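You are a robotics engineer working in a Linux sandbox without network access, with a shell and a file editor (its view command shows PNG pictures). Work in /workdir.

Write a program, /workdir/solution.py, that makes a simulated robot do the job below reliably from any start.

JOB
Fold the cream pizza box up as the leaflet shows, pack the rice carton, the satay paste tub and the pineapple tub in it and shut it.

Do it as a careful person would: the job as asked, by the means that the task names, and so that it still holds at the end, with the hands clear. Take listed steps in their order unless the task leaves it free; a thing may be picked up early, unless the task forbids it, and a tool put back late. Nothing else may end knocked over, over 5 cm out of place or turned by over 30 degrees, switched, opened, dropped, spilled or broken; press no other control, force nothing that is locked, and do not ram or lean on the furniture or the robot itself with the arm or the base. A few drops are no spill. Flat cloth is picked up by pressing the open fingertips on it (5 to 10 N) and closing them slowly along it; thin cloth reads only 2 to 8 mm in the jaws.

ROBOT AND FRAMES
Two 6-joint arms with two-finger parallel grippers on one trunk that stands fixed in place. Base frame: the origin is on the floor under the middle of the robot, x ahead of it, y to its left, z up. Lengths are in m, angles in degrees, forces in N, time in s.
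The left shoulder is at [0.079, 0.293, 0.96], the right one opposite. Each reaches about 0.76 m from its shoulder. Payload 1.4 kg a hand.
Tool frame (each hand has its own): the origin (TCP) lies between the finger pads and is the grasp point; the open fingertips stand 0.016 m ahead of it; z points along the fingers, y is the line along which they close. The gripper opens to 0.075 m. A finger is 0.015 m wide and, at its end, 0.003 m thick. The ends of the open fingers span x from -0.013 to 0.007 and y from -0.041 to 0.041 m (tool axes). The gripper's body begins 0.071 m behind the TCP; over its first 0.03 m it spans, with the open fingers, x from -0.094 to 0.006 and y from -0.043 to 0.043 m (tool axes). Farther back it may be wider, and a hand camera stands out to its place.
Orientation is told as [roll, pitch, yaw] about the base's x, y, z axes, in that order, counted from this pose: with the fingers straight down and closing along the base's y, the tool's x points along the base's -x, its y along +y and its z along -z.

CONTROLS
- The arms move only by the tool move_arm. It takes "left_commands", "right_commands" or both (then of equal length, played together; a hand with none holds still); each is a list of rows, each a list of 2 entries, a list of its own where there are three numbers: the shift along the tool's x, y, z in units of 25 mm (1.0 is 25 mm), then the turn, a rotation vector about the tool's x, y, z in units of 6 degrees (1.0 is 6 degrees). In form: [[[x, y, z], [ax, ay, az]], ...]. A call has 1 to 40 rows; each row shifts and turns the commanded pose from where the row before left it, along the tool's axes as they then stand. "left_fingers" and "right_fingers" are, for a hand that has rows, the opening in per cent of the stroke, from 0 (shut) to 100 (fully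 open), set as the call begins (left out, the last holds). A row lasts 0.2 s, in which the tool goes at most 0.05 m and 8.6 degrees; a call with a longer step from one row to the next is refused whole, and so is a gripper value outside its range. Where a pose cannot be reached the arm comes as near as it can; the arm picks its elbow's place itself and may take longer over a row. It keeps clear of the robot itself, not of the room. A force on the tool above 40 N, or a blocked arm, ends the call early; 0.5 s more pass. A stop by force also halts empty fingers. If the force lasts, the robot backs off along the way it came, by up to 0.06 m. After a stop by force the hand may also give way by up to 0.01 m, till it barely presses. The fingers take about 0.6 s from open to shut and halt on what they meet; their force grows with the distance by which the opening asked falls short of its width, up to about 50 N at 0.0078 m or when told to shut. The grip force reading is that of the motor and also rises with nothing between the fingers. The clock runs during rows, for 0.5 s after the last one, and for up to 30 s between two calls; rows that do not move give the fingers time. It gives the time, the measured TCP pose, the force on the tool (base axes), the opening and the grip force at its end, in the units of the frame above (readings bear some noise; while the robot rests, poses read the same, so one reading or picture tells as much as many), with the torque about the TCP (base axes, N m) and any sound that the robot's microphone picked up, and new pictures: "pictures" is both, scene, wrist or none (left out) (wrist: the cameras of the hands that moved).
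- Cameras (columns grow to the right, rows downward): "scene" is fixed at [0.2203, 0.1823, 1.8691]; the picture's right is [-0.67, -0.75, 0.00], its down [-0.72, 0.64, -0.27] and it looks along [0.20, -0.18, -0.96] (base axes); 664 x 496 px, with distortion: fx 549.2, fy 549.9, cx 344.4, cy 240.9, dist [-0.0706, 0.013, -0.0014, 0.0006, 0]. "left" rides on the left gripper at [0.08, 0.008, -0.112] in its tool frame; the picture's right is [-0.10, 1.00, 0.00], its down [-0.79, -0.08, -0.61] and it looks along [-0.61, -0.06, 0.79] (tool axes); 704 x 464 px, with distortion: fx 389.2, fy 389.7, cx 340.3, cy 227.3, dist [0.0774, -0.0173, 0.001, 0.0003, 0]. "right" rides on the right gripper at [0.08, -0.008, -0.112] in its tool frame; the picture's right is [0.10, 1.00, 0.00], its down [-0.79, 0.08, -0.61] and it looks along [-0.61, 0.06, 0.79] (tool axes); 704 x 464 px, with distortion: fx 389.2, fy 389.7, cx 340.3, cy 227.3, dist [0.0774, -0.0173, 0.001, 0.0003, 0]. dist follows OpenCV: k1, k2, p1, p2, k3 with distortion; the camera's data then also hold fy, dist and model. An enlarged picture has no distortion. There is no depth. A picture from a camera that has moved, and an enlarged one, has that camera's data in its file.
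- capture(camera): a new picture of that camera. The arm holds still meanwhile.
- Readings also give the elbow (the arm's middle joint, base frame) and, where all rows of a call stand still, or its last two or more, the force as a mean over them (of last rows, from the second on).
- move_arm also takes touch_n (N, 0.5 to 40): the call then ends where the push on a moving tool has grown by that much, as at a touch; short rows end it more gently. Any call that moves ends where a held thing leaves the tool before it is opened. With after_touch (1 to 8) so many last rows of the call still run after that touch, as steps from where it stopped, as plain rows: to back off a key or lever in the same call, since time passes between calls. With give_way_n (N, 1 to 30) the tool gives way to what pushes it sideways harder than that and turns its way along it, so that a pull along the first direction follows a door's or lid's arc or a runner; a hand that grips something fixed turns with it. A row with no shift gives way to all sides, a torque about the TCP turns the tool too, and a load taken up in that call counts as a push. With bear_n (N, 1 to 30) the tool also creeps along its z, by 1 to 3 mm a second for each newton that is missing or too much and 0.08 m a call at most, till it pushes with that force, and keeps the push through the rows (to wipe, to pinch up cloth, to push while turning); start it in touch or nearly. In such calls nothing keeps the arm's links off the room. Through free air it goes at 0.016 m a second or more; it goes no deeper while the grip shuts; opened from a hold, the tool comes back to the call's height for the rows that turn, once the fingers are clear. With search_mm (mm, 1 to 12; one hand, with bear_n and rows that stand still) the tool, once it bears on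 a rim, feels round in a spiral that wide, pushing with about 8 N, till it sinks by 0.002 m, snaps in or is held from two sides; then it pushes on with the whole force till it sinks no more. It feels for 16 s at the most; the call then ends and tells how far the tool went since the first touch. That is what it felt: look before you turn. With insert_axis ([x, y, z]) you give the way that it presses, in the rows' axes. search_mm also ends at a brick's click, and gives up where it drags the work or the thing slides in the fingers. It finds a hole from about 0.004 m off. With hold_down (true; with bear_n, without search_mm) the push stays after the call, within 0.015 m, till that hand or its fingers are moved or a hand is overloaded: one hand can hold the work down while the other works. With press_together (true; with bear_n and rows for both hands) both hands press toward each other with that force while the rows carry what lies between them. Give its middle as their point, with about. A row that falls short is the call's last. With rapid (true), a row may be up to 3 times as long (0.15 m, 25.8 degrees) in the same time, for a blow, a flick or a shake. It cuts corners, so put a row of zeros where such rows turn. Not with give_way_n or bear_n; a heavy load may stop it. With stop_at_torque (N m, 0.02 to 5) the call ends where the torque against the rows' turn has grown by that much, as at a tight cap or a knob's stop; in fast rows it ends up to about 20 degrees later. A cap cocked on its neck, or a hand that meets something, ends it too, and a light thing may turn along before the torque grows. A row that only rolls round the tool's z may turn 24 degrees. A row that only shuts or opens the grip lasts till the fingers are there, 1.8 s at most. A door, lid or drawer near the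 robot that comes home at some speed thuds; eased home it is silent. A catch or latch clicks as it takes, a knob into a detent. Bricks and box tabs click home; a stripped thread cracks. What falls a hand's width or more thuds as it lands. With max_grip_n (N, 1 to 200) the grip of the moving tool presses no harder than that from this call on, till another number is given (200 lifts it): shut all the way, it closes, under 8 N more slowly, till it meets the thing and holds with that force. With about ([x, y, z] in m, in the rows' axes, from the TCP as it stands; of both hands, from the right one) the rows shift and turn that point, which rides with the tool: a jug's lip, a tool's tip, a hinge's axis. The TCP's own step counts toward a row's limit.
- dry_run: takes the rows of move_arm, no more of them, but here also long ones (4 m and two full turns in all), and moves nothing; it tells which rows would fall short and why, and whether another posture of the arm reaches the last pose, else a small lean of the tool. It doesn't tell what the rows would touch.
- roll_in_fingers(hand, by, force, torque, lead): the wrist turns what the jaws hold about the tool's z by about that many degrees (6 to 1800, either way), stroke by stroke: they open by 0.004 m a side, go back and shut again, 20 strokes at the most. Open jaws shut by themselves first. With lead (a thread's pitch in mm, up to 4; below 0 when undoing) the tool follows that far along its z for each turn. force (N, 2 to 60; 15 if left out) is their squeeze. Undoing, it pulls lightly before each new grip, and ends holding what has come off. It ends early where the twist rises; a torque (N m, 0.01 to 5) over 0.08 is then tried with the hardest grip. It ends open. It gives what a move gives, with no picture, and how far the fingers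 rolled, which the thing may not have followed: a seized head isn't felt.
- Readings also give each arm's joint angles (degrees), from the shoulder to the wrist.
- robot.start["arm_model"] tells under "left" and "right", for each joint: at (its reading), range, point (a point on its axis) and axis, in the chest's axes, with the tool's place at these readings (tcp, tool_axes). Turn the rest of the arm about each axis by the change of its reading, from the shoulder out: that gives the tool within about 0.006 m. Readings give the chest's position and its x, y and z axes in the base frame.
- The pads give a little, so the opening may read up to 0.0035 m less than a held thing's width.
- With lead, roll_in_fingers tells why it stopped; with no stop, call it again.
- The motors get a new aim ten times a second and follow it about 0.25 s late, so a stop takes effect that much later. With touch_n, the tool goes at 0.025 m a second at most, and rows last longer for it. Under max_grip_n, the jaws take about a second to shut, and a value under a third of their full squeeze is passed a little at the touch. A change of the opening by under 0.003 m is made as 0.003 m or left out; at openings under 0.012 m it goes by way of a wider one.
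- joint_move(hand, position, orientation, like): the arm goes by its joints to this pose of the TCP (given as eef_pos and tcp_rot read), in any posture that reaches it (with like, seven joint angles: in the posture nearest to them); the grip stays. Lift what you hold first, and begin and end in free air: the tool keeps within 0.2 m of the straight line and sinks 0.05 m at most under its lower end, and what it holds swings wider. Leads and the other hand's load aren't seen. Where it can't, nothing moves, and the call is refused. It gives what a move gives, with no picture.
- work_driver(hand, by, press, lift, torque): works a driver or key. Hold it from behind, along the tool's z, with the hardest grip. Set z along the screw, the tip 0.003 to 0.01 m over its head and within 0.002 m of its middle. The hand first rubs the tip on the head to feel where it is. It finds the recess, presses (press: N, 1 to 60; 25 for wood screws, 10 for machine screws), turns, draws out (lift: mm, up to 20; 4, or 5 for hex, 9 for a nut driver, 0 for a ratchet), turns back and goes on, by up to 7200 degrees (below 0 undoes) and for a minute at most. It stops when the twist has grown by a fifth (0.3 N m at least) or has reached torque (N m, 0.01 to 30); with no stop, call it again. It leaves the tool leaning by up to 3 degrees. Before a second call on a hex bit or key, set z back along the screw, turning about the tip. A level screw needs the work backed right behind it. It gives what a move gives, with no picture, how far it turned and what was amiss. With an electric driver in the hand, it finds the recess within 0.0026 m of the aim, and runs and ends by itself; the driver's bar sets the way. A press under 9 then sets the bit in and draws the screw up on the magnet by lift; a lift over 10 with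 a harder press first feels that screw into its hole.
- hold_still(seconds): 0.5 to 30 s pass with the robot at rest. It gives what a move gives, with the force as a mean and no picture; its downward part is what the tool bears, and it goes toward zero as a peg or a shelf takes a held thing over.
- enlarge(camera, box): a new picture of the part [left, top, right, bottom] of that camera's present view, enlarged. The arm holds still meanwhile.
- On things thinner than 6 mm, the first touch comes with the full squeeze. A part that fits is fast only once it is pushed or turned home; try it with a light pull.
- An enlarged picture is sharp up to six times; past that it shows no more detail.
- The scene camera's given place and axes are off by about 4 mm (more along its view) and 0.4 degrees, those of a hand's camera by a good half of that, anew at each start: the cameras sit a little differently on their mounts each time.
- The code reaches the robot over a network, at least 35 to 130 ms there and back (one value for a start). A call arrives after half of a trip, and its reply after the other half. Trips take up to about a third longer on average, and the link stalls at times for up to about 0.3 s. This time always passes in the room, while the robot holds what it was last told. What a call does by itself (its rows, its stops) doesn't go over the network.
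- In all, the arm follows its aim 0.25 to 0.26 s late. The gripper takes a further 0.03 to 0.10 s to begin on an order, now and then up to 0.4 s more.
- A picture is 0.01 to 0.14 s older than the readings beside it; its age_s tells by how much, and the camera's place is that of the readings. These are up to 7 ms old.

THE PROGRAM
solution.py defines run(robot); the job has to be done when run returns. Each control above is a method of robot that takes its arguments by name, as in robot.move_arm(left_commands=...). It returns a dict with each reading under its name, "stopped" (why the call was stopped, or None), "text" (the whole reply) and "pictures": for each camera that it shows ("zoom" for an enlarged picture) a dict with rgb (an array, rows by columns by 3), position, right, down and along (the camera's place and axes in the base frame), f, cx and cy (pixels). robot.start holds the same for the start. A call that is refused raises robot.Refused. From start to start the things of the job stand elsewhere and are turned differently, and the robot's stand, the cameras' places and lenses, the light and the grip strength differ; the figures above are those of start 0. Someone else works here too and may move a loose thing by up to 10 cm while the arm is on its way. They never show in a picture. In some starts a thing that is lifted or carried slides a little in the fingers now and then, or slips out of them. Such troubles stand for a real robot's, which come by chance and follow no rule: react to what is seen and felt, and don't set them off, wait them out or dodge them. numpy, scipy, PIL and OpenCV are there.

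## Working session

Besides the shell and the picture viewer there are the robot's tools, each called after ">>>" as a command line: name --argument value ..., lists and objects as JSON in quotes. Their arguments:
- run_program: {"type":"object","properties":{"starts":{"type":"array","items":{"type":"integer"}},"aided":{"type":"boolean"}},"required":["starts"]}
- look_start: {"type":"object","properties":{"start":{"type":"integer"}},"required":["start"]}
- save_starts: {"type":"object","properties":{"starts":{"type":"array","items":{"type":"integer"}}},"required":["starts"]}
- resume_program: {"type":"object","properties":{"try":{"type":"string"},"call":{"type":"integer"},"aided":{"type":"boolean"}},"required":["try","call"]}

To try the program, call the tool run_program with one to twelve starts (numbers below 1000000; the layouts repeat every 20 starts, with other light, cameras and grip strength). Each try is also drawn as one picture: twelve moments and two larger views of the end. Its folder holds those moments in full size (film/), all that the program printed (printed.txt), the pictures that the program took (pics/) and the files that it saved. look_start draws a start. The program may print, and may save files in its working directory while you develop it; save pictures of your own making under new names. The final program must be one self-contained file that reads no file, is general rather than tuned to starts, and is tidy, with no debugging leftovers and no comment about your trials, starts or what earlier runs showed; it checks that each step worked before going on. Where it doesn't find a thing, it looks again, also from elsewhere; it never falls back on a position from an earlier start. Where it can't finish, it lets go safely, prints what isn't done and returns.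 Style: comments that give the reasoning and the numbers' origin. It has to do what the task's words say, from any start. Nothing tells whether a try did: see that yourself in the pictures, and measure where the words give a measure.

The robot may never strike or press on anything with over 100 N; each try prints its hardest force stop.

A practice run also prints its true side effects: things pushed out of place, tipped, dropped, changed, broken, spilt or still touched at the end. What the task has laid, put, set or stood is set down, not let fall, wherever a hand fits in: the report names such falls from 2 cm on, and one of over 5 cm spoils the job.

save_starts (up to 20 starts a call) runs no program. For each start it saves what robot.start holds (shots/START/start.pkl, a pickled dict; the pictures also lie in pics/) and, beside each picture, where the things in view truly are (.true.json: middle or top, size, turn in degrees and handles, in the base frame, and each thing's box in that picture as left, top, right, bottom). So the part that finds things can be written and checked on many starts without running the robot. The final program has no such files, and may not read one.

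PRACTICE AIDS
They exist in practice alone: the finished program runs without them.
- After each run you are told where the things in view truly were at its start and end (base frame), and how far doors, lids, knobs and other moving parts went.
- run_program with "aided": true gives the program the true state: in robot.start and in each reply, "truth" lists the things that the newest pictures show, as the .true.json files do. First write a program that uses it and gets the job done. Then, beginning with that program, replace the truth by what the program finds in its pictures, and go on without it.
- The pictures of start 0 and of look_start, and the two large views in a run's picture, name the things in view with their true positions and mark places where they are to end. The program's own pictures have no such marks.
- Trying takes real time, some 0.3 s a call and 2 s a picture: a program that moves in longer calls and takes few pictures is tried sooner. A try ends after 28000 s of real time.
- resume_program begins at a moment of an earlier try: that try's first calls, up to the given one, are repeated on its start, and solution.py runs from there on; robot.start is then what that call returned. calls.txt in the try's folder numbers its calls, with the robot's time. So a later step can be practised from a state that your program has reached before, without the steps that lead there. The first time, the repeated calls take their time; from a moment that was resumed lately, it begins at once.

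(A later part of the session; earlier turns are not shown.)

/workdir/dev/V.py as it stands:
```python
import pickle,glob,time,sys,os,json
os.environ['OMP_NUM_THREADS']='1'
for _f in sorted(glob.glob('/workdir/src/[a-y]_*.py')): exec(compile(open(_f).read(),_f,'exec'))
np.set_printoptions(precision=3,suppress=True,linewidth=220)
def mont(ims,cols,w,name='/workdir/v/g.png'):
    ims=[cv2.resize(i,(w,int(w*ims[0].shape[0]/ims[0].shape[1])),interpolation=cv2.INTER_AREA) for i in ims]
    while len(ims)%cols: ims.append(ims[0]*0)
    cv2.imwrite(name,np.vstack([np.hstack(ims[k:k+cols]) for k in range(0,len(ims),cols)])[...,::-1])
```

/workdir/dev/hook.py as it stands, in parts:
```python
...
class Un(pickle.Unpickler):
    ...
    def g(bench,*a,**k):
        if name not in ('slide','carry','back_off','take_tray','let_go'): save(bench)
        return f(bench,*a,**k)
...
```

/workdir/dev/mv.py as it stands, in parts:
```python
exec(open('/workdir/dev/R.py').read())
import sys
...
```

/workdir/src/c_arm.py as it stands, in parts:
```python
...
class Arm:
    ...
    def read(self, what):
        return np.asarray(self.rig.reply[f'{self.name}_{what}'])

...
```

```bash
cd /workdir; ls; dev/lg 082 | tail -40; dev/fl 082 798 900 all | head -80
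```

```text
__pycache__
bak
dev
pics
runs
shots
solution.py
src
start0
v
===== 082_start0

[798 1094] shut  -> 400,54,16 F89 T84 I95 B50 L46 fl67 s-89 fe-90 be-89 w-88 s+89 fe+90 be+89 w+88
[890 1161] Traceback (most recent call last):    File "solution.py", line 2663, in run
    File "solution.py", line 2535, in close
    File "solution.py", line 2480, in insist
    raise GiveUp(what)
    <run_path>.GiveUp: shutting the lid

[890 1161] END real 101 cpu 3 mem 157 true [0.4 0.054 15.871 0.] F89 T84 I95 B50 L46 fl67 s-89 fe-90 be-89 w-88 s+89 fe+90 be+89 w+88
800 r [33 -30 89]>[33 -31 86]F[0 1 -1] @398,53,18 F89 T84 I95 B30 fl68 s-89 fe-90 be-89 w-89 s+89 fe+90 be+91 w+89
802 r [-16 -99 78]>[-15 -99 80]F[-4 1 -1]  
804 r [-16 -99 68]>[-15 -98 72]F[-2 -1 0]  
808 r [-16 -97 28]>[-15 -98 31]F[0 1 0]  
811 r [-16 -91 28]>[-16 -89 29]F[-1 -1 1]  
813 l [24 311 120]>[26 310 122]F[-1 1 0]  
815 l [24 269 78]>[28 270 80]F[1 0 -0]  
818 l [24 229 120]>[23 228 117]F[2 1 -1] r [-16 -91 28]>[-16 -89 29]F[0 -1 1]  
820 l [24 170 150]>[23 168 148]F[0 1 -2] r [-16 -90 28]>[-16 -87 29]F[-2 0 1]  L3
822 l [24 114 153]>[21 113 153]F[0 1 0] r [-16 -91 28]>[-16 -87 29]F[0 0 0]  B77 L5
824 l [24 76 141]>[24 76 141]F[-1 1 -0] r [-16 -91 28]>[-16 -87 29]F[0 0 0]  B90
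826 l [24 46 127]>[23 49 124]F[-3 2 1] r [-16 -91 28]>[-16 -87 29]F[0 0 1]  L25
828 l [24 22 109]>[24 24 106]F[-2 2 1] r [-16 -91 28]>[-16 -87 29]F[-2 -1 0]  L47
830 l [24 9 90]>[24 12 88]F[-1 2 2] r [-16 -90 28]>[-16 -87 29]F[1 0 0]  L63
832 r [-16 -90 28]>[-16 -86 29]F[3 -2 0]  
834 r [-16 -103 98]>[-16 -104 95]F[0 1 -0]  
836 l [24 9 83]>[24 9 83]F[1 1 0] r [-16 -103 98]>[-16 -104 95]F[0 1 -0]  L67
838 l [24 9 83]>[24 9 83]F[0 1 0] r [-16 -103 98]>[-16 -103 97]F[0 -1 -1]  
840 l [24 9 83]>[24 9 83]F[0 0 1] r [-16 -75 89]>[-15 -75 95]F[2 -2 0]  fl70
842 l [24 9 83]>[24 9 83]F[0 -1 0] r [-16 -75 89]>[-15 -75 92]F[3 0 1]  L70
844 l [24 9 83]>[25 6 84]F[-1 1 1] r [-16 -71 86]>[-16 -69 88]F[2 -2 1]  B85 fl81 be+89 L75
846 l [24 4 83]>[25 1 85]F[1 -1 0] r [-14 -72 84]>[-14 -68 87]F[1 -2 0] @396,58,17 fl88
848 l [24 3 83]>[25 1 85]F[0 -1 0] r [-15 -73 84]>[-14 -69 86]F[0 -2 -0]  
850 l [25 2 83]>[26 1 85]F[1 -1 1] r [-14 -73 84]>[-14 -70 85]F[1 -1 1]  
852 l [24 -1 79]>[25 -2 82]F[-1 1 -0] r [-14 -74 76]>[-14 -70 79]F[0 -2 1] @395,61,17 
854 l [24 -1 79]>[25 -1 81]F[-1 1 -0] r [-14 -74 76]>[-16 -71 76]F[0 -1 1]  
856 l [24 -3 75]>[25 -3 75]F[-1 1 1] r [-14 -75 67]>[-16 -73 67]F[-3 -1 1]  L80
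858 l [25 -4 70]>[24 -4 73]F[0 3 3] r [-14 -77 59]>[-14 -75 62]F[0 0 1]  fl86
860 l [25 -4 70]>[24 -4 73]F[-1 3 4] r [-14 -77 59]>[-14 -76 60]F[0 1 -0]  
862 l [25 -5 66]>[25 -7 73]F[0 3 6] r [-14 -80 51]>[-13 -80 53]F[0 0 1]  B90 fl92 L76
864 l [25 -5 66]>[25 -7 72]F[-2 4 7] r [-14 -80 51]>[-14 -81 50]F[-3 -1 1]  
866 l [25 -5 66]>[25 -7 72]F[-1 5 9] r [-14 -80 51]>[-15 -80 49]F[0 1 1]  
868 l [23 -4 58]>[25 -7 71]F[-1 6 11] @398,58,16 
870 l [23 -4 58]>[25 -7 71]F[-2 6 11]  
872 l [23 -2 59]>[25 -6 72]F[-1 2 8] r [-14 -112 81]>[-15 -112 77]F[-2 0 -1]  
874 l [21 1 46]>[25 -7 71]F[1 3 11] @401,54,16 fl89
876 l [21 1 46]>[25 -7 71]F[-2 4 11]  
878 l [21 1 46]>[25 -7 71]F[-1 4 11]  
881 l [21 -3 88]>[22 -1 86]F[0 0 -0]  B88 fl68 L71
883 l [22 -1 116]>[22 1 113]F[-3 1 1]  B82 L64
885 l [-159 40 124]>[-157 40 121]F[-1 -1 -0]  L46
888 r [-30 -154 115]>[-32 -154 112]F[0 0 -1]  B50
```

```bash
cd /workdir; cat src/m_pack.py
```

```text
# ------------------------------------------------------------------------------------------- packing and shutting

GRASP_HEIGHT = 0.013        # of the fingertips over what a thing stands on, m
GRASP_LEANS = (25, 32, 18)  # with the camera's side lowered, which keeps the fingers' broad side over the walls


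def grasps(bench, item, point, azimuths, lean, opening, card=NO_LOAD):
    side = heading(A(azimuths, float))
    return Ways(bench.right, bench.room, axes(-UP * cosd(lean) - side * sind(lean), side), TIP, point[None], NO_FORCE,
                0.1 * abs(lean - 25), opening, 0.07 * UP, (0, 0.07 * UP), card, clear=0.001, but=item)


def putting(bench, box, item, lean):
    return grasps(bench, item, box.frame.at(*item.spot, CARD + 1000 * GRASP_HEIGHT), box.frame.place[2] + A([180, 0]),
                  lean, item.size[1] + 0.008, box.raised())


def plan_pack(bench, box, item):
    """The same lean for taking and putting, so that the thing stays upright."""
    azimuths = np.arange(0, 360, 15) if item.round else item.frame.place[2] + A([0, 180])
    point, found = item.frame.origin + UP * (item.foot - TABLE + GRASP_HEIGHT), []
    for lean in GRASP_LEANS:
        takes, puts = grasps(bench, item, point, azimuths, lean, STROKE, box.raised()), putting(bench, box, item, lean)
        if len(takes.cost) and len(puts.cost):
            put = puts[0]
            roll = abs(ik(-1, takes.poses[0][:, 0], takes.poses[1][:, 0])[0] - ik(-1, put.hover.p, put.hover.R)[0])[:, 5]
            cost = takes.cost + put.cost + 0.02 * roll
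            found.append((cost.min(), lean, takes[cost.argmin()], put))
    if not found:
        raise NoWay(f'the {item.name} is out of reach')
    return min(found)[2:]


def pack(bench, item):
    arm = bench.right
    if not item.frame:
        bench.find(item)
    for _ in range(4):      # the hand's camera has the last word on where the thing is
        take, put = plan_pack(bench, bench.box, item)
        before = item.frame
        bench.approach(take)
        if not bench.spot(item, bench.take(arm), 0.04):
            bench.find(item)
        if norm(item.frame.origin - before.origin) < 0.015:
            break
    else:
        raise Setback(f'the {item.name} was not where it had been seen')
    take, put = plan_pack(bench, bench.box, item)
    if norm(turned(arm.aim.R, take.hover.R)) > 12:
        bench.approach(take)
    bench.make_room(put)
    aim = take.aims[0]
    arm.move(aim.off(0.033 * UP))
    arm.settle()
    arm.move(aim, step=0.01)
    arm.settle(1)
    if abs(arm.grip(0.0, max_grip_n=15) - item.size[1]) > 0.007:
        raise Setback(f'the {item.name} is not between the fingers')
    corners = item.frame.at(500 * item.size * block((-1, 0, 1), (-1, 1), (0, 2))) + UP * (item.foot - TABLE)
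    load, item.frame = (corners - aim.p) @ aim.R, None
    bench.load = item
    arm.move(take.exit, step=0.02)
    bench.go(arm, put.hover, item.size[1], load)
    bench.confirm(arm)
    aim = put.aims[0]
    arm.move(aim.off(0.05 * UP))
    arm.settle()
    arm.move(aim.off(0.004 * UP), step=0.01)
    arm.settle(1)
    arm.move(aim.off(force=-2 * UP), step=0.004)
    width = float(arm.read('finger_gap'))
    arm.grip(width + 0.008, aim.off(), 2, max_grip_n=200)
    bench.load = None
    arm.move(put.exit, step=0.015)
    item.frame, item.foot = Frame(*aim.point[:2], bench.box.frame.place[2]), TABLE + CARD / 1000
    if not bench.spot(item, bench.take(arm), 0.04):
        bench.find(item)


# The lid's inclination and the flap's angle while the flap is tucked in: it is pushed past upright while its edge is
# still 20 mm above the front wall, and then goes down behind that wall with the fingertip.
TUCK = A([(158, 80), (158, 93), (158, 104), (161, 110), (164, 110), (167, 108), (170, 103)], float)
STOP = -91      # y (mm) of shut fingertips that touch the front wall from outside


def lowering(box):
    """Rows of the back wall's and the lid's angle, how far from the lid's hinge it is pushed (mm) and how hard (N).
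    The back wall has to be upright before the wings come down, or they jam on the back ears. A fresh lid's crease is
    stiff enough for that; one that has been bent before is first pushed close to its hinge."""
    back, lid = box['back'], box['lid']
    if lid < 22:
        keys = [(back, lid, 151, 0.3), (max(back, 80), lid + 9, 105, 1.5), (90, lid + 20, 90, 2)]
    else:
        keys = [(back, lid, 14, 0.5), (90, min(lid + 4, 58), 14, 5)]
    keys = A(keys + [(90, TUCK[0, 0] - 90, 90, 2)], float)
    rows = [np.linspace(a, b, int(max(abs(b - a)[:2].sum() / 5, abs(b - a)[2] / 12)) + 1, endpoint=False)
            for a, b in zip(keys, keys[1:])]
    return np.vstack(rows + [(90, inclination - 90, 90, 2) for inclination in [*TUCK[:, 0], 174, 181]])


def plan_shut(bench, box):
    """The left fingertips push the lid. The right ones stop the box from sliding, and then tuck the flap in."""
    frame, (back, lid, lever, force) = box.frame, lowering(box).T
    lowered = box.bent({'back': back, 'lid': lid})
    flank = (163 - lever) * np.tan(np.radians(np.maximum(0, 63 - back - lid)))      # meets a low lid's edge first
    points, inward = lowered.at('lid', np.c_[25 + 0 * lever, 131.5 + lever, -2 - flank]), lowered.along('lid', UP)
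    left = Pads(-frame.ey, 0.0, (45,), (0, 15))
    pushes = Ways(bench.left, bench.room, left.R, TIP, points, inward * col(force), 0.2 * left.lean, 0.0,
                  -0.01 * inward[0] - 0.06 * left.R[:, :, 2], (-1, 0.04 * UP))
    tucked = box.bent({'back': 90, 'lid': TUCK[:, 0] - 90, 'flap': TUCK[:, 1]})
    points = np.vstack([frame.at([(-15, STOP, 28), (-15, -112, 55), (-15, -108, 98)]), tucked.at('flap', (-15, 318.5, -3))])
    forces = np.vstack([np.zeros((3, 3)), tucked.along('flap', UP) * col(0.1 * (TUCK[:, 1] - 68))])
    right = Pads(frame.ey, 0.0, (30,), (0, 15, 30))
    tucks = Ways(bench.right, bench.room, right.R, TIP, points, forces, 0.1 * right.lean, 0.0,
                 0.04 * UP - 0.008 * frame.ey, (-1, 0.03 * (UP - frame.ey)))
    options = [(pushes.cost[i] + tucks.cost[j], i, j) for i, push in enumerate(pushes.bodies)
               for j, tuck in enumerate(tucks.bodies) if arms_gap(push, tuck[:, 1:2]).min() > 0.005 and
               arms_gap(push[:, -len(TUCK) - 3:-3], tuck[:, 4:-1]).min() > 0.005]
    if not options:
        raise NoWay('the two hands find no room to shut the lid')
    cost, i, j = min(options)
    push = pushes[i]
    push.cost = cost
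    return push, tucks[j]


def plan_end(bench, box, _):
    """The plan for shutting, for a place where the box can also be packed."""
    push, _ = plan_shut(bench, box)
    push.cost += max(cheapest(*(putting(bench, box, item, lean) for lean in GRASP_LEANS[:2])).cost
                     for item in bench.room.items)
    return push,


def shut(bench):
    push, tuck = plan_shut(bench, bench.box)
    left, right, ey, first = bench.left, bench.right, bench.box.frame.ey, len(push.aims) - len(TUCK) - 2
    stop = tuck.aims[0]
    bench.approach(tuck)
    bench.confirm(right)
    right.move(stop.off(-0.006 * ey))
    right.settle()
    right.move(stop.off(force=0.5 * ey), step=0.005)
    with bench.staying(right):
        bench.approach(push)
    left.move(push.hover.back(-0.06))
    left.settle(1)
    for k in range(0, first, 4):
        aims = push.aims[k:min(k + 4, first)]
        bench.rig.move({left: aims, right: [stop.off(force=ey * max(0.5, -0.7 * aims[-1].force @ ey))]}, {}, 0.012)
        if left.catch_up(5) > 0.025:
            raise Setback('the lid jams')
    right.move(stop.off(force=1.5 * ey))
    slid = ey * np.clip((right.now().point - stop.point) @ ey, -0.012, 0.004)
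    right.trim = np.zeros(6)
    right.move(*[aim.off(slid) for aim in tuck.aims[1:3]], step=0.015)
    for on_lid, on_flap in zip(push.aims[first:first + 1] + push.aims[first:], tuck.aims[2:]):
        aims = {left: [on_lid.off(slid, on_lid.force - 0.4 * ey * (on_flap.force @ ey))],
                right: [on_flap.off(slid + YIELD * on_flap.force, on_flap.force)]}
        for _ in range(3):
            bench.rig.move(aims, {}, 0.01)
            if max(left.catch_up(12), right.catch_up(11)) < 0.003:
                break
    left.lead([push.aims[-2].off(slid, left.aim.force)], tries=2, most=12)
    left.trim = right.trim = np.zeros(6)
    bench.rig.move({left: [push.aims[-2].off(slid, -4 * UP)], right: [right.now().off(-0.01 * ey), tuck.exit]}, {}, 0.01)
    left.lead([push.aims[-1].off(slid, -4 * UP - ey)], 0.0015, most=9)
    bench.rig.wait(3)
    left.move(push.aims[-1].off(slid), push.exit, step=0.008)
    bench.box = bench.box.bent({'flap': 90.0})
    bench.look({'back': (10, 89, 92), 'lid': (0, 90, 97)})
```

```bash
cd /workdir; ls runs | tail -15; ls runs/082_start0 runs/082_start0/pics | head -80; cat src/b_box.py
```

```text
068_start0
069_start0
070_start0
071_start0
072_start0
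073_start0
074_start0
075_start0
076_start0
077_start0
078_start0
079_start0
080_start0
081_start0
082_start0
runs/082_start0:
calls.txt
film
film.png
log.txt
pics
printed.txt
rec.pkl
solution.py

runs/082_start0/pics:
858_right.json
858_right.png
860_scene.json
860_scene.png
862_scene.json
862_scene.png
864_scene.json
864_scene.png
865_right.json
865_right.png
866_zoom.json
866_zoom.png
868_scene.json
868_scene.png
871_scene.json
871_scene.png
873_scene.json
873_scene.png
875_scene.json
875_scene.png
878_scene.json
878_scene.png
880_scene.json
880_scene.png
882_scene.json
882_scene.png
884_scene.json
884_scene.png
886_scene.json
886_scene.png
888_scene.json
888_scene.png
890_scene.json
890_scene.png
892_scene.json
892_scene.png
894_scene.json
894_scene.png
896_scene.json
896_scene.png
898_scene.json
898_scene.png
900_scene.json
900_scene.png
902_scene.json
902_scene.png
904_scene.json
904_scene.png
906_scene.json
906_scene.png
908_scene.json
908_scene.png
910_scene.json
910_scene.png
912_scene.json
912_scene.png
914_scene.json
914_scene.png
916_scene.json
916_scene.png
918_scene.json
918_scene.png
920_scene.json
920_scene.png
922_scene.json
922_scene.png
924_scene.json
924_scene.png
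926_scene.json

# ----------------------------------------------------------------------------------------------------- the box
# The blank's die line, measured in enlarged pictures (mm, flat frame). "-" is the side at x < 0.

CARD = 3.0                  # thickness, mm
WALL = 45.0                 # from a wall's crease to its top, mm


class Panel:
    """One flat piece of the blank: it turns about axis through pivot, and folds up for angles above 0."""

    def __init__(self, parent, pivot, axis, outline):
        self.parent, self.pivot, self.axis, self.outline = parent, A([*pivot, CARD / 2]), axis, A(outline, float)
        along = unit(np.roll(self.outline, -1, 0) - self.outline)
        self.normals = np.c_[along[:, 1], -along[:, 0]]
        self.offsets = dot(self.normals, self.outline)
        low, high = self.outline.min(0), self.outline.max(0)
        inner = np.stack(grid(*(np.arange(a + 3.5, b, 8) for a, b in zip(low, high))), -1)
        self.inner = inner[self.depth(inner) > 0]
        rim = [np.linspace(a, b, int(norm(b - a) / 4) + 1, endpoint=False)
               for a, b in zip(self.outline, np.roll(self.outline, -1, 0))]
        points = np.vstack([self.inner] + rim)
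        self.points = np.c_[points, np.full(len(points), CARD / 2)]

    def depth(self, flat):
        """How far these points lie inside the outline (below 0: outside)."""
        return (self.offsets - flat[..., :2] @ self.normals.T).min(-1)


def _panels():
    def mirrored(half):
        return half + [(-x, y) for x, y in half[::-1]]

    panels = {
        'base': Panel(None, (0, 0), X, mirrored([(81.5, -86.5), (81.5, 86.5)])),
        'front': Panel('base', (0, -86.5), -X, mirrored([(83, -131.5), (83, -92), (81.5, -86.5)])),
        'top': Panel('front', (0, -131.5), -X, mirrored([(78.7, -138.5), (78.7, -131.5)])),
        'inner': Panel('top', (0, -138.5), -X, mirrored([(75.8, -181.5), (78.7, -138.5)])),
        'back': Panel('base', (0, 86.5), X, mirrored([(81.5, 86.5), (81.5, 131.5)])),
        'lid': Panel('back', (0, 131.5), X, mirrored([(77.5, 131.5), (77.5, 294.6)])),
        'flap': Panel('lid', (0, 294.6), X, mirrored([(72, 294.6), (60.5, 331)]))}
    for s, mark in ((-1, '-'), (1, '+')):
        def sided(points):
            return [(s * x, y) for x, y in points][::s]

        panels['side' + mark] = Panel('base', (s * 81.5, 0), -s * Y, sided(
            [(81.5, -83.5), (126.3, -83.5), (126.3, 83.5), (81.5, 83.5)]))
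        panels['front ear' + mark] = Panel('side' + mark, (0, -83.3), -X, sided(
            [(84.5, -142), (115, -142), (124.7, -122), (124.7, -83.5), (84.5, -83.5)]))
        panels['back ear' + mark] = Panel('side' + mark, (0, 83.3), X, sided(
            [(84.5, 83.5), (124.7, 83.5), (124.7, 115.5), (115, 135.3), (84.5, 135.3)]))
        panels['wing' + mark] = Panel('lid', (s * 77, 0), -s * Y, sided(
            [(77, 138), (84.5, 139.3), (92, 144.3), (99, 152.5), (106.5, 164.3), (113.7, 178.7), (113.7, 273),
             (77, 286.7)]))
    return panels


PANELS = _panels()
CREASES = list(PANELS)[1:]
MARK = {-1: '-', 1: '+'}


def family(name):
    """A panel and all that hang on it."""
    return [name] + [n for child, panel in PANELS.items() if panel.parent == name for n in family(child)]


def apart_from(*names):
    return [n for n in PANELS if not any(n in family(name) for name in names)]


class Box:
    """The box at one moment: its frame and the angle of each crease."""

    def __init__(self, frame, angles=None):
        self.frame, self.angles, self._placed = frame, {**dict.fromkeys(CREASES, 0.0), **(angles or {})}, {}

    def __getitem__(self, crease):
        return self.angles[crease]

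    def bent(self, angles):
        return Box(self.frame, {**self.angles, **angles})

    def put(self, frame):
        return Box(frame, self.angles)

    def placed(self, name):
        """Axes and origin of the flat frame as it rides on this panel. Angles may be arrays: many boxes at once."""
        if name not in self._placed:
            panel = PANELS[name]
            if panel.parent:
                R, o = self.placed(panel.parent)
                Q = turn(panel.axis, self.angles[name])
                self._placed[name] = R @ Q, o + apply(R, panel.pivot - Q @ panel.pivot) / 1000
            else:
                self._placed[name] = self.frame.R, self.frame.origin
        return self._placed[name]

    def along(self, name, direction):
        return apply(self.placed(name)[0], np.asarray(direction, float))

    def at(self, name, flat):
        """Where a point of a panel is; flat z runs from 0 on the outer face to CARD on the inner one."""
        return self.placed(name)[1] + self.along(name, flat) / 1000

    def cloud(self, names=PANELS):
        return np.vstack([self.at(n, PANELS[n].points) for n in names])

    def raised(self, names=PANELS):
        """The points that stand higher than flat card: what a hand could run into."""
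        points = self.cloud(names)
        return thinned(points[points[:, 2] > TABLE + 0.005], 0.005)

    def solids(self):
        return [self.at(n, np.c_[p.outline, np.full(len(p.outline), CARD / 2)]) for n, p in PANELS.items()]

    def hides(self, eye, points, names=PANELS):
        """Whether one of these panels lies between the eye and each point; card within 2 mm of a point is its own."""
        hidden = np.zeros(points.shape[:-1], bool)
        for name in names:
            R, o = self.placed(name)
            a, b = (eye - o) @ R * 1000 - UP * CARD / 2, (points - o) @ R * 1000 - UP * CARD / 2
            behind = (a[..., 2] * b[..., 2] < 0) & (abs(b[..., 2]) > 2)
            a, b = np.broadcast_to(a, b.shape)[behind], b[behind]
            hidden[behind] |= PANELS[name].depth(a + (b - a) * col(a[:, 2] / (a[:, 2] - b[:, 2]))) > -1
        return hidden


def _edges():
    """For each panel, points 4 mm apart on its cut edges and on its own crease, the direction from each into the
    panel, and which of them are on the crease. Slits, and the inner wall's two tabs, are left out."""
    edges = {}
    for name in CREASES:
        panel, rows = PANELS[name], []
        for a, b, n in zip(panel.outline, np.roll(panel.outline, -1, 0), panel.normals):
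            count = int(norm(b - a) / 4)
            for p in a + (b - a) * col((np.arange(count) + 0.5) / max(count, 1)):
                crease = norm(np.cross(A([*p, CARD / 2]) - panel.pivot, panel.axis)) < 0.6
                slit = any(other.depth(p + n * d) > 0 for other in PANELS.values() for d in (1, 2.5, 4))
                if crease or not (slit or (p[1] < -181 and 25 < abs(p[0]) < 65)):
                    rows.append((*p, CARD / 2, *-n, 0, crease))
        edges[name] = A(rows)[:, :3], A(rows)[:, 3:6], A(rows)[:, 6] > 0
    return edges


EDGES = _edges()
```

```bash
cd /workdir; ls runs/082_start0/pics | tail -30 | tr '\n' ' '; ls runs/082_start0/film; cat dev/R.py; cat dev/hook.py
```

```text
924_scene.json 924_scene.png 926_scene.json 926_scene.png 928_scene.json 928_scene.png 930_scene.json 930_scene.png 932_scene.json 932_scene.png 934_scene.json 934_scene.png 936_scene.json 936_scene.png 938_scene.json 938_scene.png 941_scene.json 941_scene.png 943_scene.json 943_scene.png 945_scene.json 945_scene.png 946_left.json 946_left.png 948_scene.json 948_scene.png 949_right.json 949_right.png 950_zoom.json 950_zoom.png 00_1094s.png
01_1100s.png
02_1110s.png
03_1118s.png
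04_1124s.png
05_1129s.png
06_1132s.png
07_1136s.png
08_1140s.png
09_1145s.png
10_1154s.png
11_1161s.png
# offline access to recorded runs
exec(open('/workdir/dev/V.py').read()); exec(open('/workdir/dev/lay.py').read())
import zlib
def unplain(b): return b and Box(Frame(*b[0]),b[1])
class Run:
    def __init__(s,name):
        s.dir=glob.glob(f'/workdir/runs/{name}*')[0]; s.name=s.dir.split('/')[-1]; s.recs=[]; f=open(s.dir+'/rec.pkl','rb')
        while True:
            try: s.recs.append(pickle.load(f))
            except EOFError: break
        s.views={r['call']:r for r in s.recs if r['kind']=='view'}; s.tracks=[r for r in s.recs if r['kind']=='track']
        s.files={}
        pics=sorted((p for p in glob.glob(s.dir+'/pics/*.png') if not os.path.basename(p).startswith('000')),key=lambda p:int(os.path.basename(p).split('_')[0]))
        for p,c in zip(pics[-len(s.views):],s.views): s.files[c]=p
    def view(s,call):
        r=s.views[call]; rgb=cv2.imread(s.files[call])[...,::-1].copy(); cam=Camera(dict(r['lens'],rgb=rgb),r['position'],r['R'])
        op=np.unpackbits(np.frombuffer(zlib.decompress(r['open']),np.uint8))[:rgb.shape[0]*rgb.shape[1]].reshape(rgb.shape[:2])>0
        cam.cover=lambda *a: ~op
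        v=View(cam,[],r['tint']); del cam.cover; v.rec=r; v.name=r['name']; return v
def draw(v,boxes=(),cols=((255,0,0),(0,255,0),(0,128,255)),cam=None,gain=None,mask=True):
    im=v.camera.picture['rgb'].astype(float); im=np.clip(im*(gain or 200/np.percentile(im,97)),0,255).astype(np.uint8)
    if mask: im[~v.open]//=2
    for b,c in zip(boxes,cols):
        pts,px,n,o,_=contour(b,cam or v.camera,CREASES); ok=o&in_sight(v,b,pts,px)
        for p in px[ok]: cv2.circle(im,(int(p[0]*4),int(p[1]*4)),4,c,-1,shift=2)
    return im

import io
class Un(pickle.Unpickler):
    def persistent_load(s,i): return globals()[i[1]] if i[0]=='c' else s.robot if i[0]=='robot' else np.broadcast_to(np.uint8(0),i[1])
def state(run,call,robot=None):
    r=[x for x in run.recs if x['kind']=='state' and x['call']==call][-1]; u=Un(io.BytesIO(zlib.decompress(r['data']))); u.robot=robot; return u.load()[0]


# ================================================================ development hook
import pickle,builtins,time,inspect,traceback,io,zlib,base64,resource
TRUTH_NAME={'side-':'left side','side+':'right side','front':'front wall','top':'wall top','inner':'inner wall','back':'back wall','lid':'lid','flap':'lid flap',
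 'front ear-':'left front ear','front ear+':'right front ear','back ear-':'left back ear','back ear+':'right back ear','wing-':'left lid wing','wing+':'right lid wing'}
SHORT={'side-':'s-','side+':'s+','front':'F','top':'T','inner':'I','back':'B','lid':'L','flap':'fl','front ear-':'fe-','front ear+':'fe+','back ear-':'be-','back ear+':'be+','wing-':'w-','wing+':'w+'}
np.set_printoptions(precision=3,suppress=True,linewidth=220)
def log(*a):
    with open('log.txt','a') as f: builtins.print(f'[{H.calls} {H.t:.0f}]',*a,file=f)
def print(*a): builtins.print(*a); log('!!',*a)
def where(): return '/'.join(f.function for f in inspect.stack(0)[::-1] if f.filename==inspect.currentframe().f_code.co_filename and f.function not in ('<lambda>','insist','bend_to','_play','move','run','_run','where','call','g','do_job','<listcomp>'))
class Hook:
    def __init__(s): s.calls=0; s.t=0; s.T={}; s.stamp={}; s.gauge=(np.eye(3),np.zeros(3)); s.stage=0; s.nviews=0; s.jump={}
    def note(s,r):
        s.t=r.get('t',s.t); t=r.get('truth')
        if t:
            for x in (t['things'] if isinstance(t,dict) else t): s.T[x['name']]=x; s.stamp[x['name']]=s.calls
H=Hook()
class Proxy:
    def __init__(s,robot): s._r=robot; s.start=robot.start; s.Refused=robot.Refused; H.note(robot.start)
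    def __getattr__(s,name):
        f=getattr(s._r,name)
        def call(**k):
            H.calls+=1
            r=f(**k); H.note(r)
            odd=[l for l in r.get('text','').splitlines() if l.startswith('heard') or 'short by' in l or 'out of reach' in l]
            if r.get('stopped') or odd: log('   ~',where(),r.get('stopped'),[o[:150] for o in odd])
            return r
        return call
def true_frame():
    b=H.T.get('cream pizza box')
    if not b: return None
    c,yaw,tilt=A(b['centre']),b['yaw'],b['tilt']
    P={n:A(H.T['cream pizza box '+TRUTH_NAME[n]]['pivot']) for n in ('side-','side+','front','back') if H.stamp.get('cream pizza box '+TRUTH_NAME[n],-9)>=H.stamp['cream pizza box']-0}
    if len(P)==4:
        u,v=P['side+']-P['side-'],P['back']-P['front']; y2=np.degrees(np.arctan2(u[1]-v[0],u[0]+v[1])); yaw+=np.clip((y2-yaw+180)%360-180,-.5,.5)
        tilt=np.degrees(np.arcsin(v[2]/norm(v))) if abs(v[2])>.0011 else 0
    F=Frame(0,0,yaw,tilt); return Frame(*(c-F.at(0,0,1.5))[:2],yaw,tilt)
def gauged(F):
    R,o=H.gauge; return Frame(*(R@A([*F.place[:2],0])+o)[:2],F.place[2]+np.degrees(np.arctan2(R[1,0],R[0,0])),F.place[3])
def true_box():
    F=true_frame()
    return F and Box(gauged(F),{n:H.T.get('cream pizza box '+t,{}).get('now',0) for n,t in TRUTH_NAME.items()})
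def true_item(name):
    t=H.T.get(name); return t and gauged(Frame(*t['centre'][:2],t['yaw']))
def show(box): return f"{box.frame.place} "+' '.join(f'{SHORT[n]}{box[n]:.0f}' for n in CREASES if abs(box[n])>=1.5)
def plain(box): return box and (box.frame.place,dict(box.angles))
def record(d):
    with open('rec.pkl','ab') as f: pickle.dump(d,f)
_take=Bench.take
def take(self,arm=None,of=None):
    v=_take(self,arm,of); v.call=H.calls; c=v.camera
    record(dict(kind='view',call=H.calls,name=arm.name if arm else 'scene' if of is None else 'zoom',lens={k:x for k,x in c.picture.items() if k!='rgb'},position=c.position,R=c.R,open=zlib.compress(np.packbits(v.open).tobytes()),tint=v.tint,tag=where(),box=plain(self.box),truth=plain(true_box()),q=v.shot.q,
        items={i.name:(true_item(i.name).place,H.T[i.name]['foot_top_z'],H.T[i.name]['tilt'],H.stamp[i.name]) for i in self.room.items if i.name in H.T}))
    return v
Bench.take=take
_play=Rig._play
def play(self,poses,options):
    first={a.name:a.command for a in self.arms}; tag=where()
    try: return _play(self,poses,options)
    finally:
        call=H.calls; film=None
        if FILM and not tag.endswith('/go') and 'settle' not in tag and (FILM==1 or any(w in tag for w in FILM.split(','))):
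            self.robot.capture(camera='scene'); film=plain(true_box()); B=true_box()
            log('     .',tag.split('/')[-1],*[f'{a.name[0]} aim {B.frame.local(a.aim.point).round()} now {B.frame.local(a.now().point).round()} F {(a.read("ft_force")@B.frame.R).round()}' for a in poses],show(B))
        record(dict(kind='move',call=call,tag=tag,first=first,poses={a.name:w for a,w in poses.items()},options=options,text=self.reply['text'] if 'short' in self.reply['text'] or self.reply['stopped'] else '',film=film,
            arms={a.name:dict(aim=a.aim.point,force=a.aim.force,now=a.now().point,q=a.joints(),ft=a.read('ft_force'),gap=a.read('finger_gap'),trim=a.trim) for a in self.arms}))
Rig._play=play
_cal=Bench.calibrate
def calibrate(self,count,rough):
    views=_cal(self,count,rough); F,G=true_frame(),self.box.frame
    if F:
        R=turn(UP,G.place[2]-F.place[2]); H.gauge=R,G.origin-R@F.origin
    log('calibrated',len(self.sightings),'blank',G.place,'true',F and F.place); record(dict(kind='cal',call=H.calls,errors=[self.left.errors,self.right.errors,self.scene_errors],gauge=H.gauge,box=plain(self.box)))
    return views
Bench.calibrate=calibrate
_room=Bench.find_room
def find_room(self,views):
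    _room(self,views); r=self.room; log('room edge',r.edge.place,'leaflet',r.leaflet.place,'board',r.board.place,[i.frame and i.frame.place for i in r.items],'true',[true_item(i.name) and true_item(i.name).place for i in r.items])
Bench.find_room=find_room
_spot=Bench.spot
def spot(self,item,view,*a):
    ok=_spot(self,item,view,*a); t=true_item(item.name); log('  spot',item.name,ok,item.frame and item.frame.place,'true',t and t.place,H.T.get(item.name,{}).get('foot_top_z'),H.T.get(item.name,{}).get('tilt'))
    if CHEAT and t: item.frame=t; return True
    return ok
Bench.spot=spot
_track=Bench.track
def track(self,views,box,doubts):
    T=true_box(); record(dict(kind='track',call=H.calls,views=[v.call for v in views],box=plain(box),doubts=doubts,truth=plain(T),tag=where(),held=bool(self.grip),stamp={n:H.stamp.get('cream pizza box '+t,-1) for n,t in TRUTH_NAME.items()}))
    if CHEAT: log('  true',show(T)); return T
    t0=time.process_time(); got=_track(self,views,box,doubts)
    if T:
        d=got.frame.place-T.frame.place
        log('  true',show(T),f'| err {d[0]*1000:.1f} {d[1]*1000:.1f} {d[2]:.1f} {d[3]:.1f}',' '.join(f'{SHORT[n]}{got[n]-T[n]:+.0f}' for n in CREASES if abs(got[n]-T[n])>=3),f'cpu {time.process_time()-t0:.1f}')
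    else: log('  seen',show(got))
    return got
Bench.track=track
class Pk(pickle.Pickler):
    def persistent_id(s,o):
        if isinstance(o,type) and globals().get(o.__name__) is o: return ('c',o.__name__)
        if isinstance(o,Proxy): return ('robot',)
        if isinstance(o,np.ndarray) and o.ndim==3 and o.dtype==np.uint8: return ('rgb',o.shape)
class Un(pickle.Unpickler):
    def persistent_load(s,i): return globals()[i[1]] if i[0]=='c' else s.robot if i[0]=='robot' else np.broadcast_to(np.uint8(0),i[1])
def save(bench):
    f=io.BytesIO(); Pk(f).dump((bench,H.__dict__)); record(dict(kind='state',call=H.calls,data=zlib.compress(f.getvalue())))
def timed(name):
    f=globals()[name]
    def g(bench,*a,**k):
        if name not in ('slide','carry','back_off','take_tray','let_go'): save(bench)
        return f(bench,*a,**k)
    globals()[name]=g
for nm in 'slide tip_blank raise_side fold_ear rock_tray curl_front lock_front raise_lid fold_wing fold_flap carry pack shut back_off take_tray let_go'.split(): timed(nm)
def run(robot):
    robot=Proxy(robot); t0=time.time()
    if STATE:
        u=Un(io.BytesIO(zlib.decompress(base64.b64decode(STATE)))); u.robot=robot; bench,h=u.load(); H.__dict__.update(h); bench.rig.reply=robot.start; bench.__dict__.setdefault('guesses',[])
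    else: bench=Bench(robot)
    try:
        for H.stage in range(H.stage,min(len(STAGES),UNTIL)):
            save(bench); log('STAGE',STAGES[H.stage].__name__); STAGES[H.stage](bench)
    except Exception:
        log(traceback.format_exc()[-1500:])
    log('END real',round(time.time()-t0),'cpu',round(time.process_time()),'mem',resource.getrusage(0).ru_maxrss//1000,'true',true_box() and show(true_box()))
```

```bash
cd /workdir; cat > /tmp/z.py <<'E'
exec(open('/workdir/dev/R.py').read())
import sys,json
run=sys.argv[1]; nums=[int(a) for a in sys.argv[2:]]
d=glob.glob(f'/workdir/runs/{run}*')[0]
ims=[]
for n in nums:
    f=f'{d}/pics/{n}_scene.png'; j=json.load(open(f[:-3]+'json')); im=cv2.imread(f)
    p=np.array([.40,.055,.78])-np.array(j['position']); u=j['cx']+j['f']*p@j['right']/(p@j['along']); v=j['cy']+j['f']*p@j['down']/(p@j['along'])
    c=im[int(v-80):int(v+80),int(u-80):int(u+80)]; c=cv2.resize(c,None,fx=3,fy=3,interpolation=cv2.INTER_CUBIC); cv2.putText(c,str(n),(5,20),0,.7,(0,0,255),2); ims.append(c)
while len(ims)%3: ims.append(ims[0]*0)
cv2.imwrite('/workdir/v/g.png',np.vstack([np.hstack(ims[i:i+3]) for i in range(0,len(ims),3)]))
E
python3 /tmp/z.py 082 888 900 910 920 930 938; grep -n "" runs/082_start0/calls.txt | sed -n '858,872p' | cut -c1-160
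```

```text
858:858 1136.9 s capture
859:859 1137.7 s move_arm
860:860 1137.8 s capture
861:861 1138.9 s move_arm
862:862 1139.0 s capture
863:863 1140.0 s move_arm
864:864 1140.1 s capture
865:865 1141.0 s move_arm
866:866 1141.1 s capture
867:867 1141.9 s move_arm
868:868 1142.0 s capture
869:869 1142.9 s move_arm
870:870 1143.0 s capture
871:871 1145.0 s move_arm
872:872 1145.2 s capture
```

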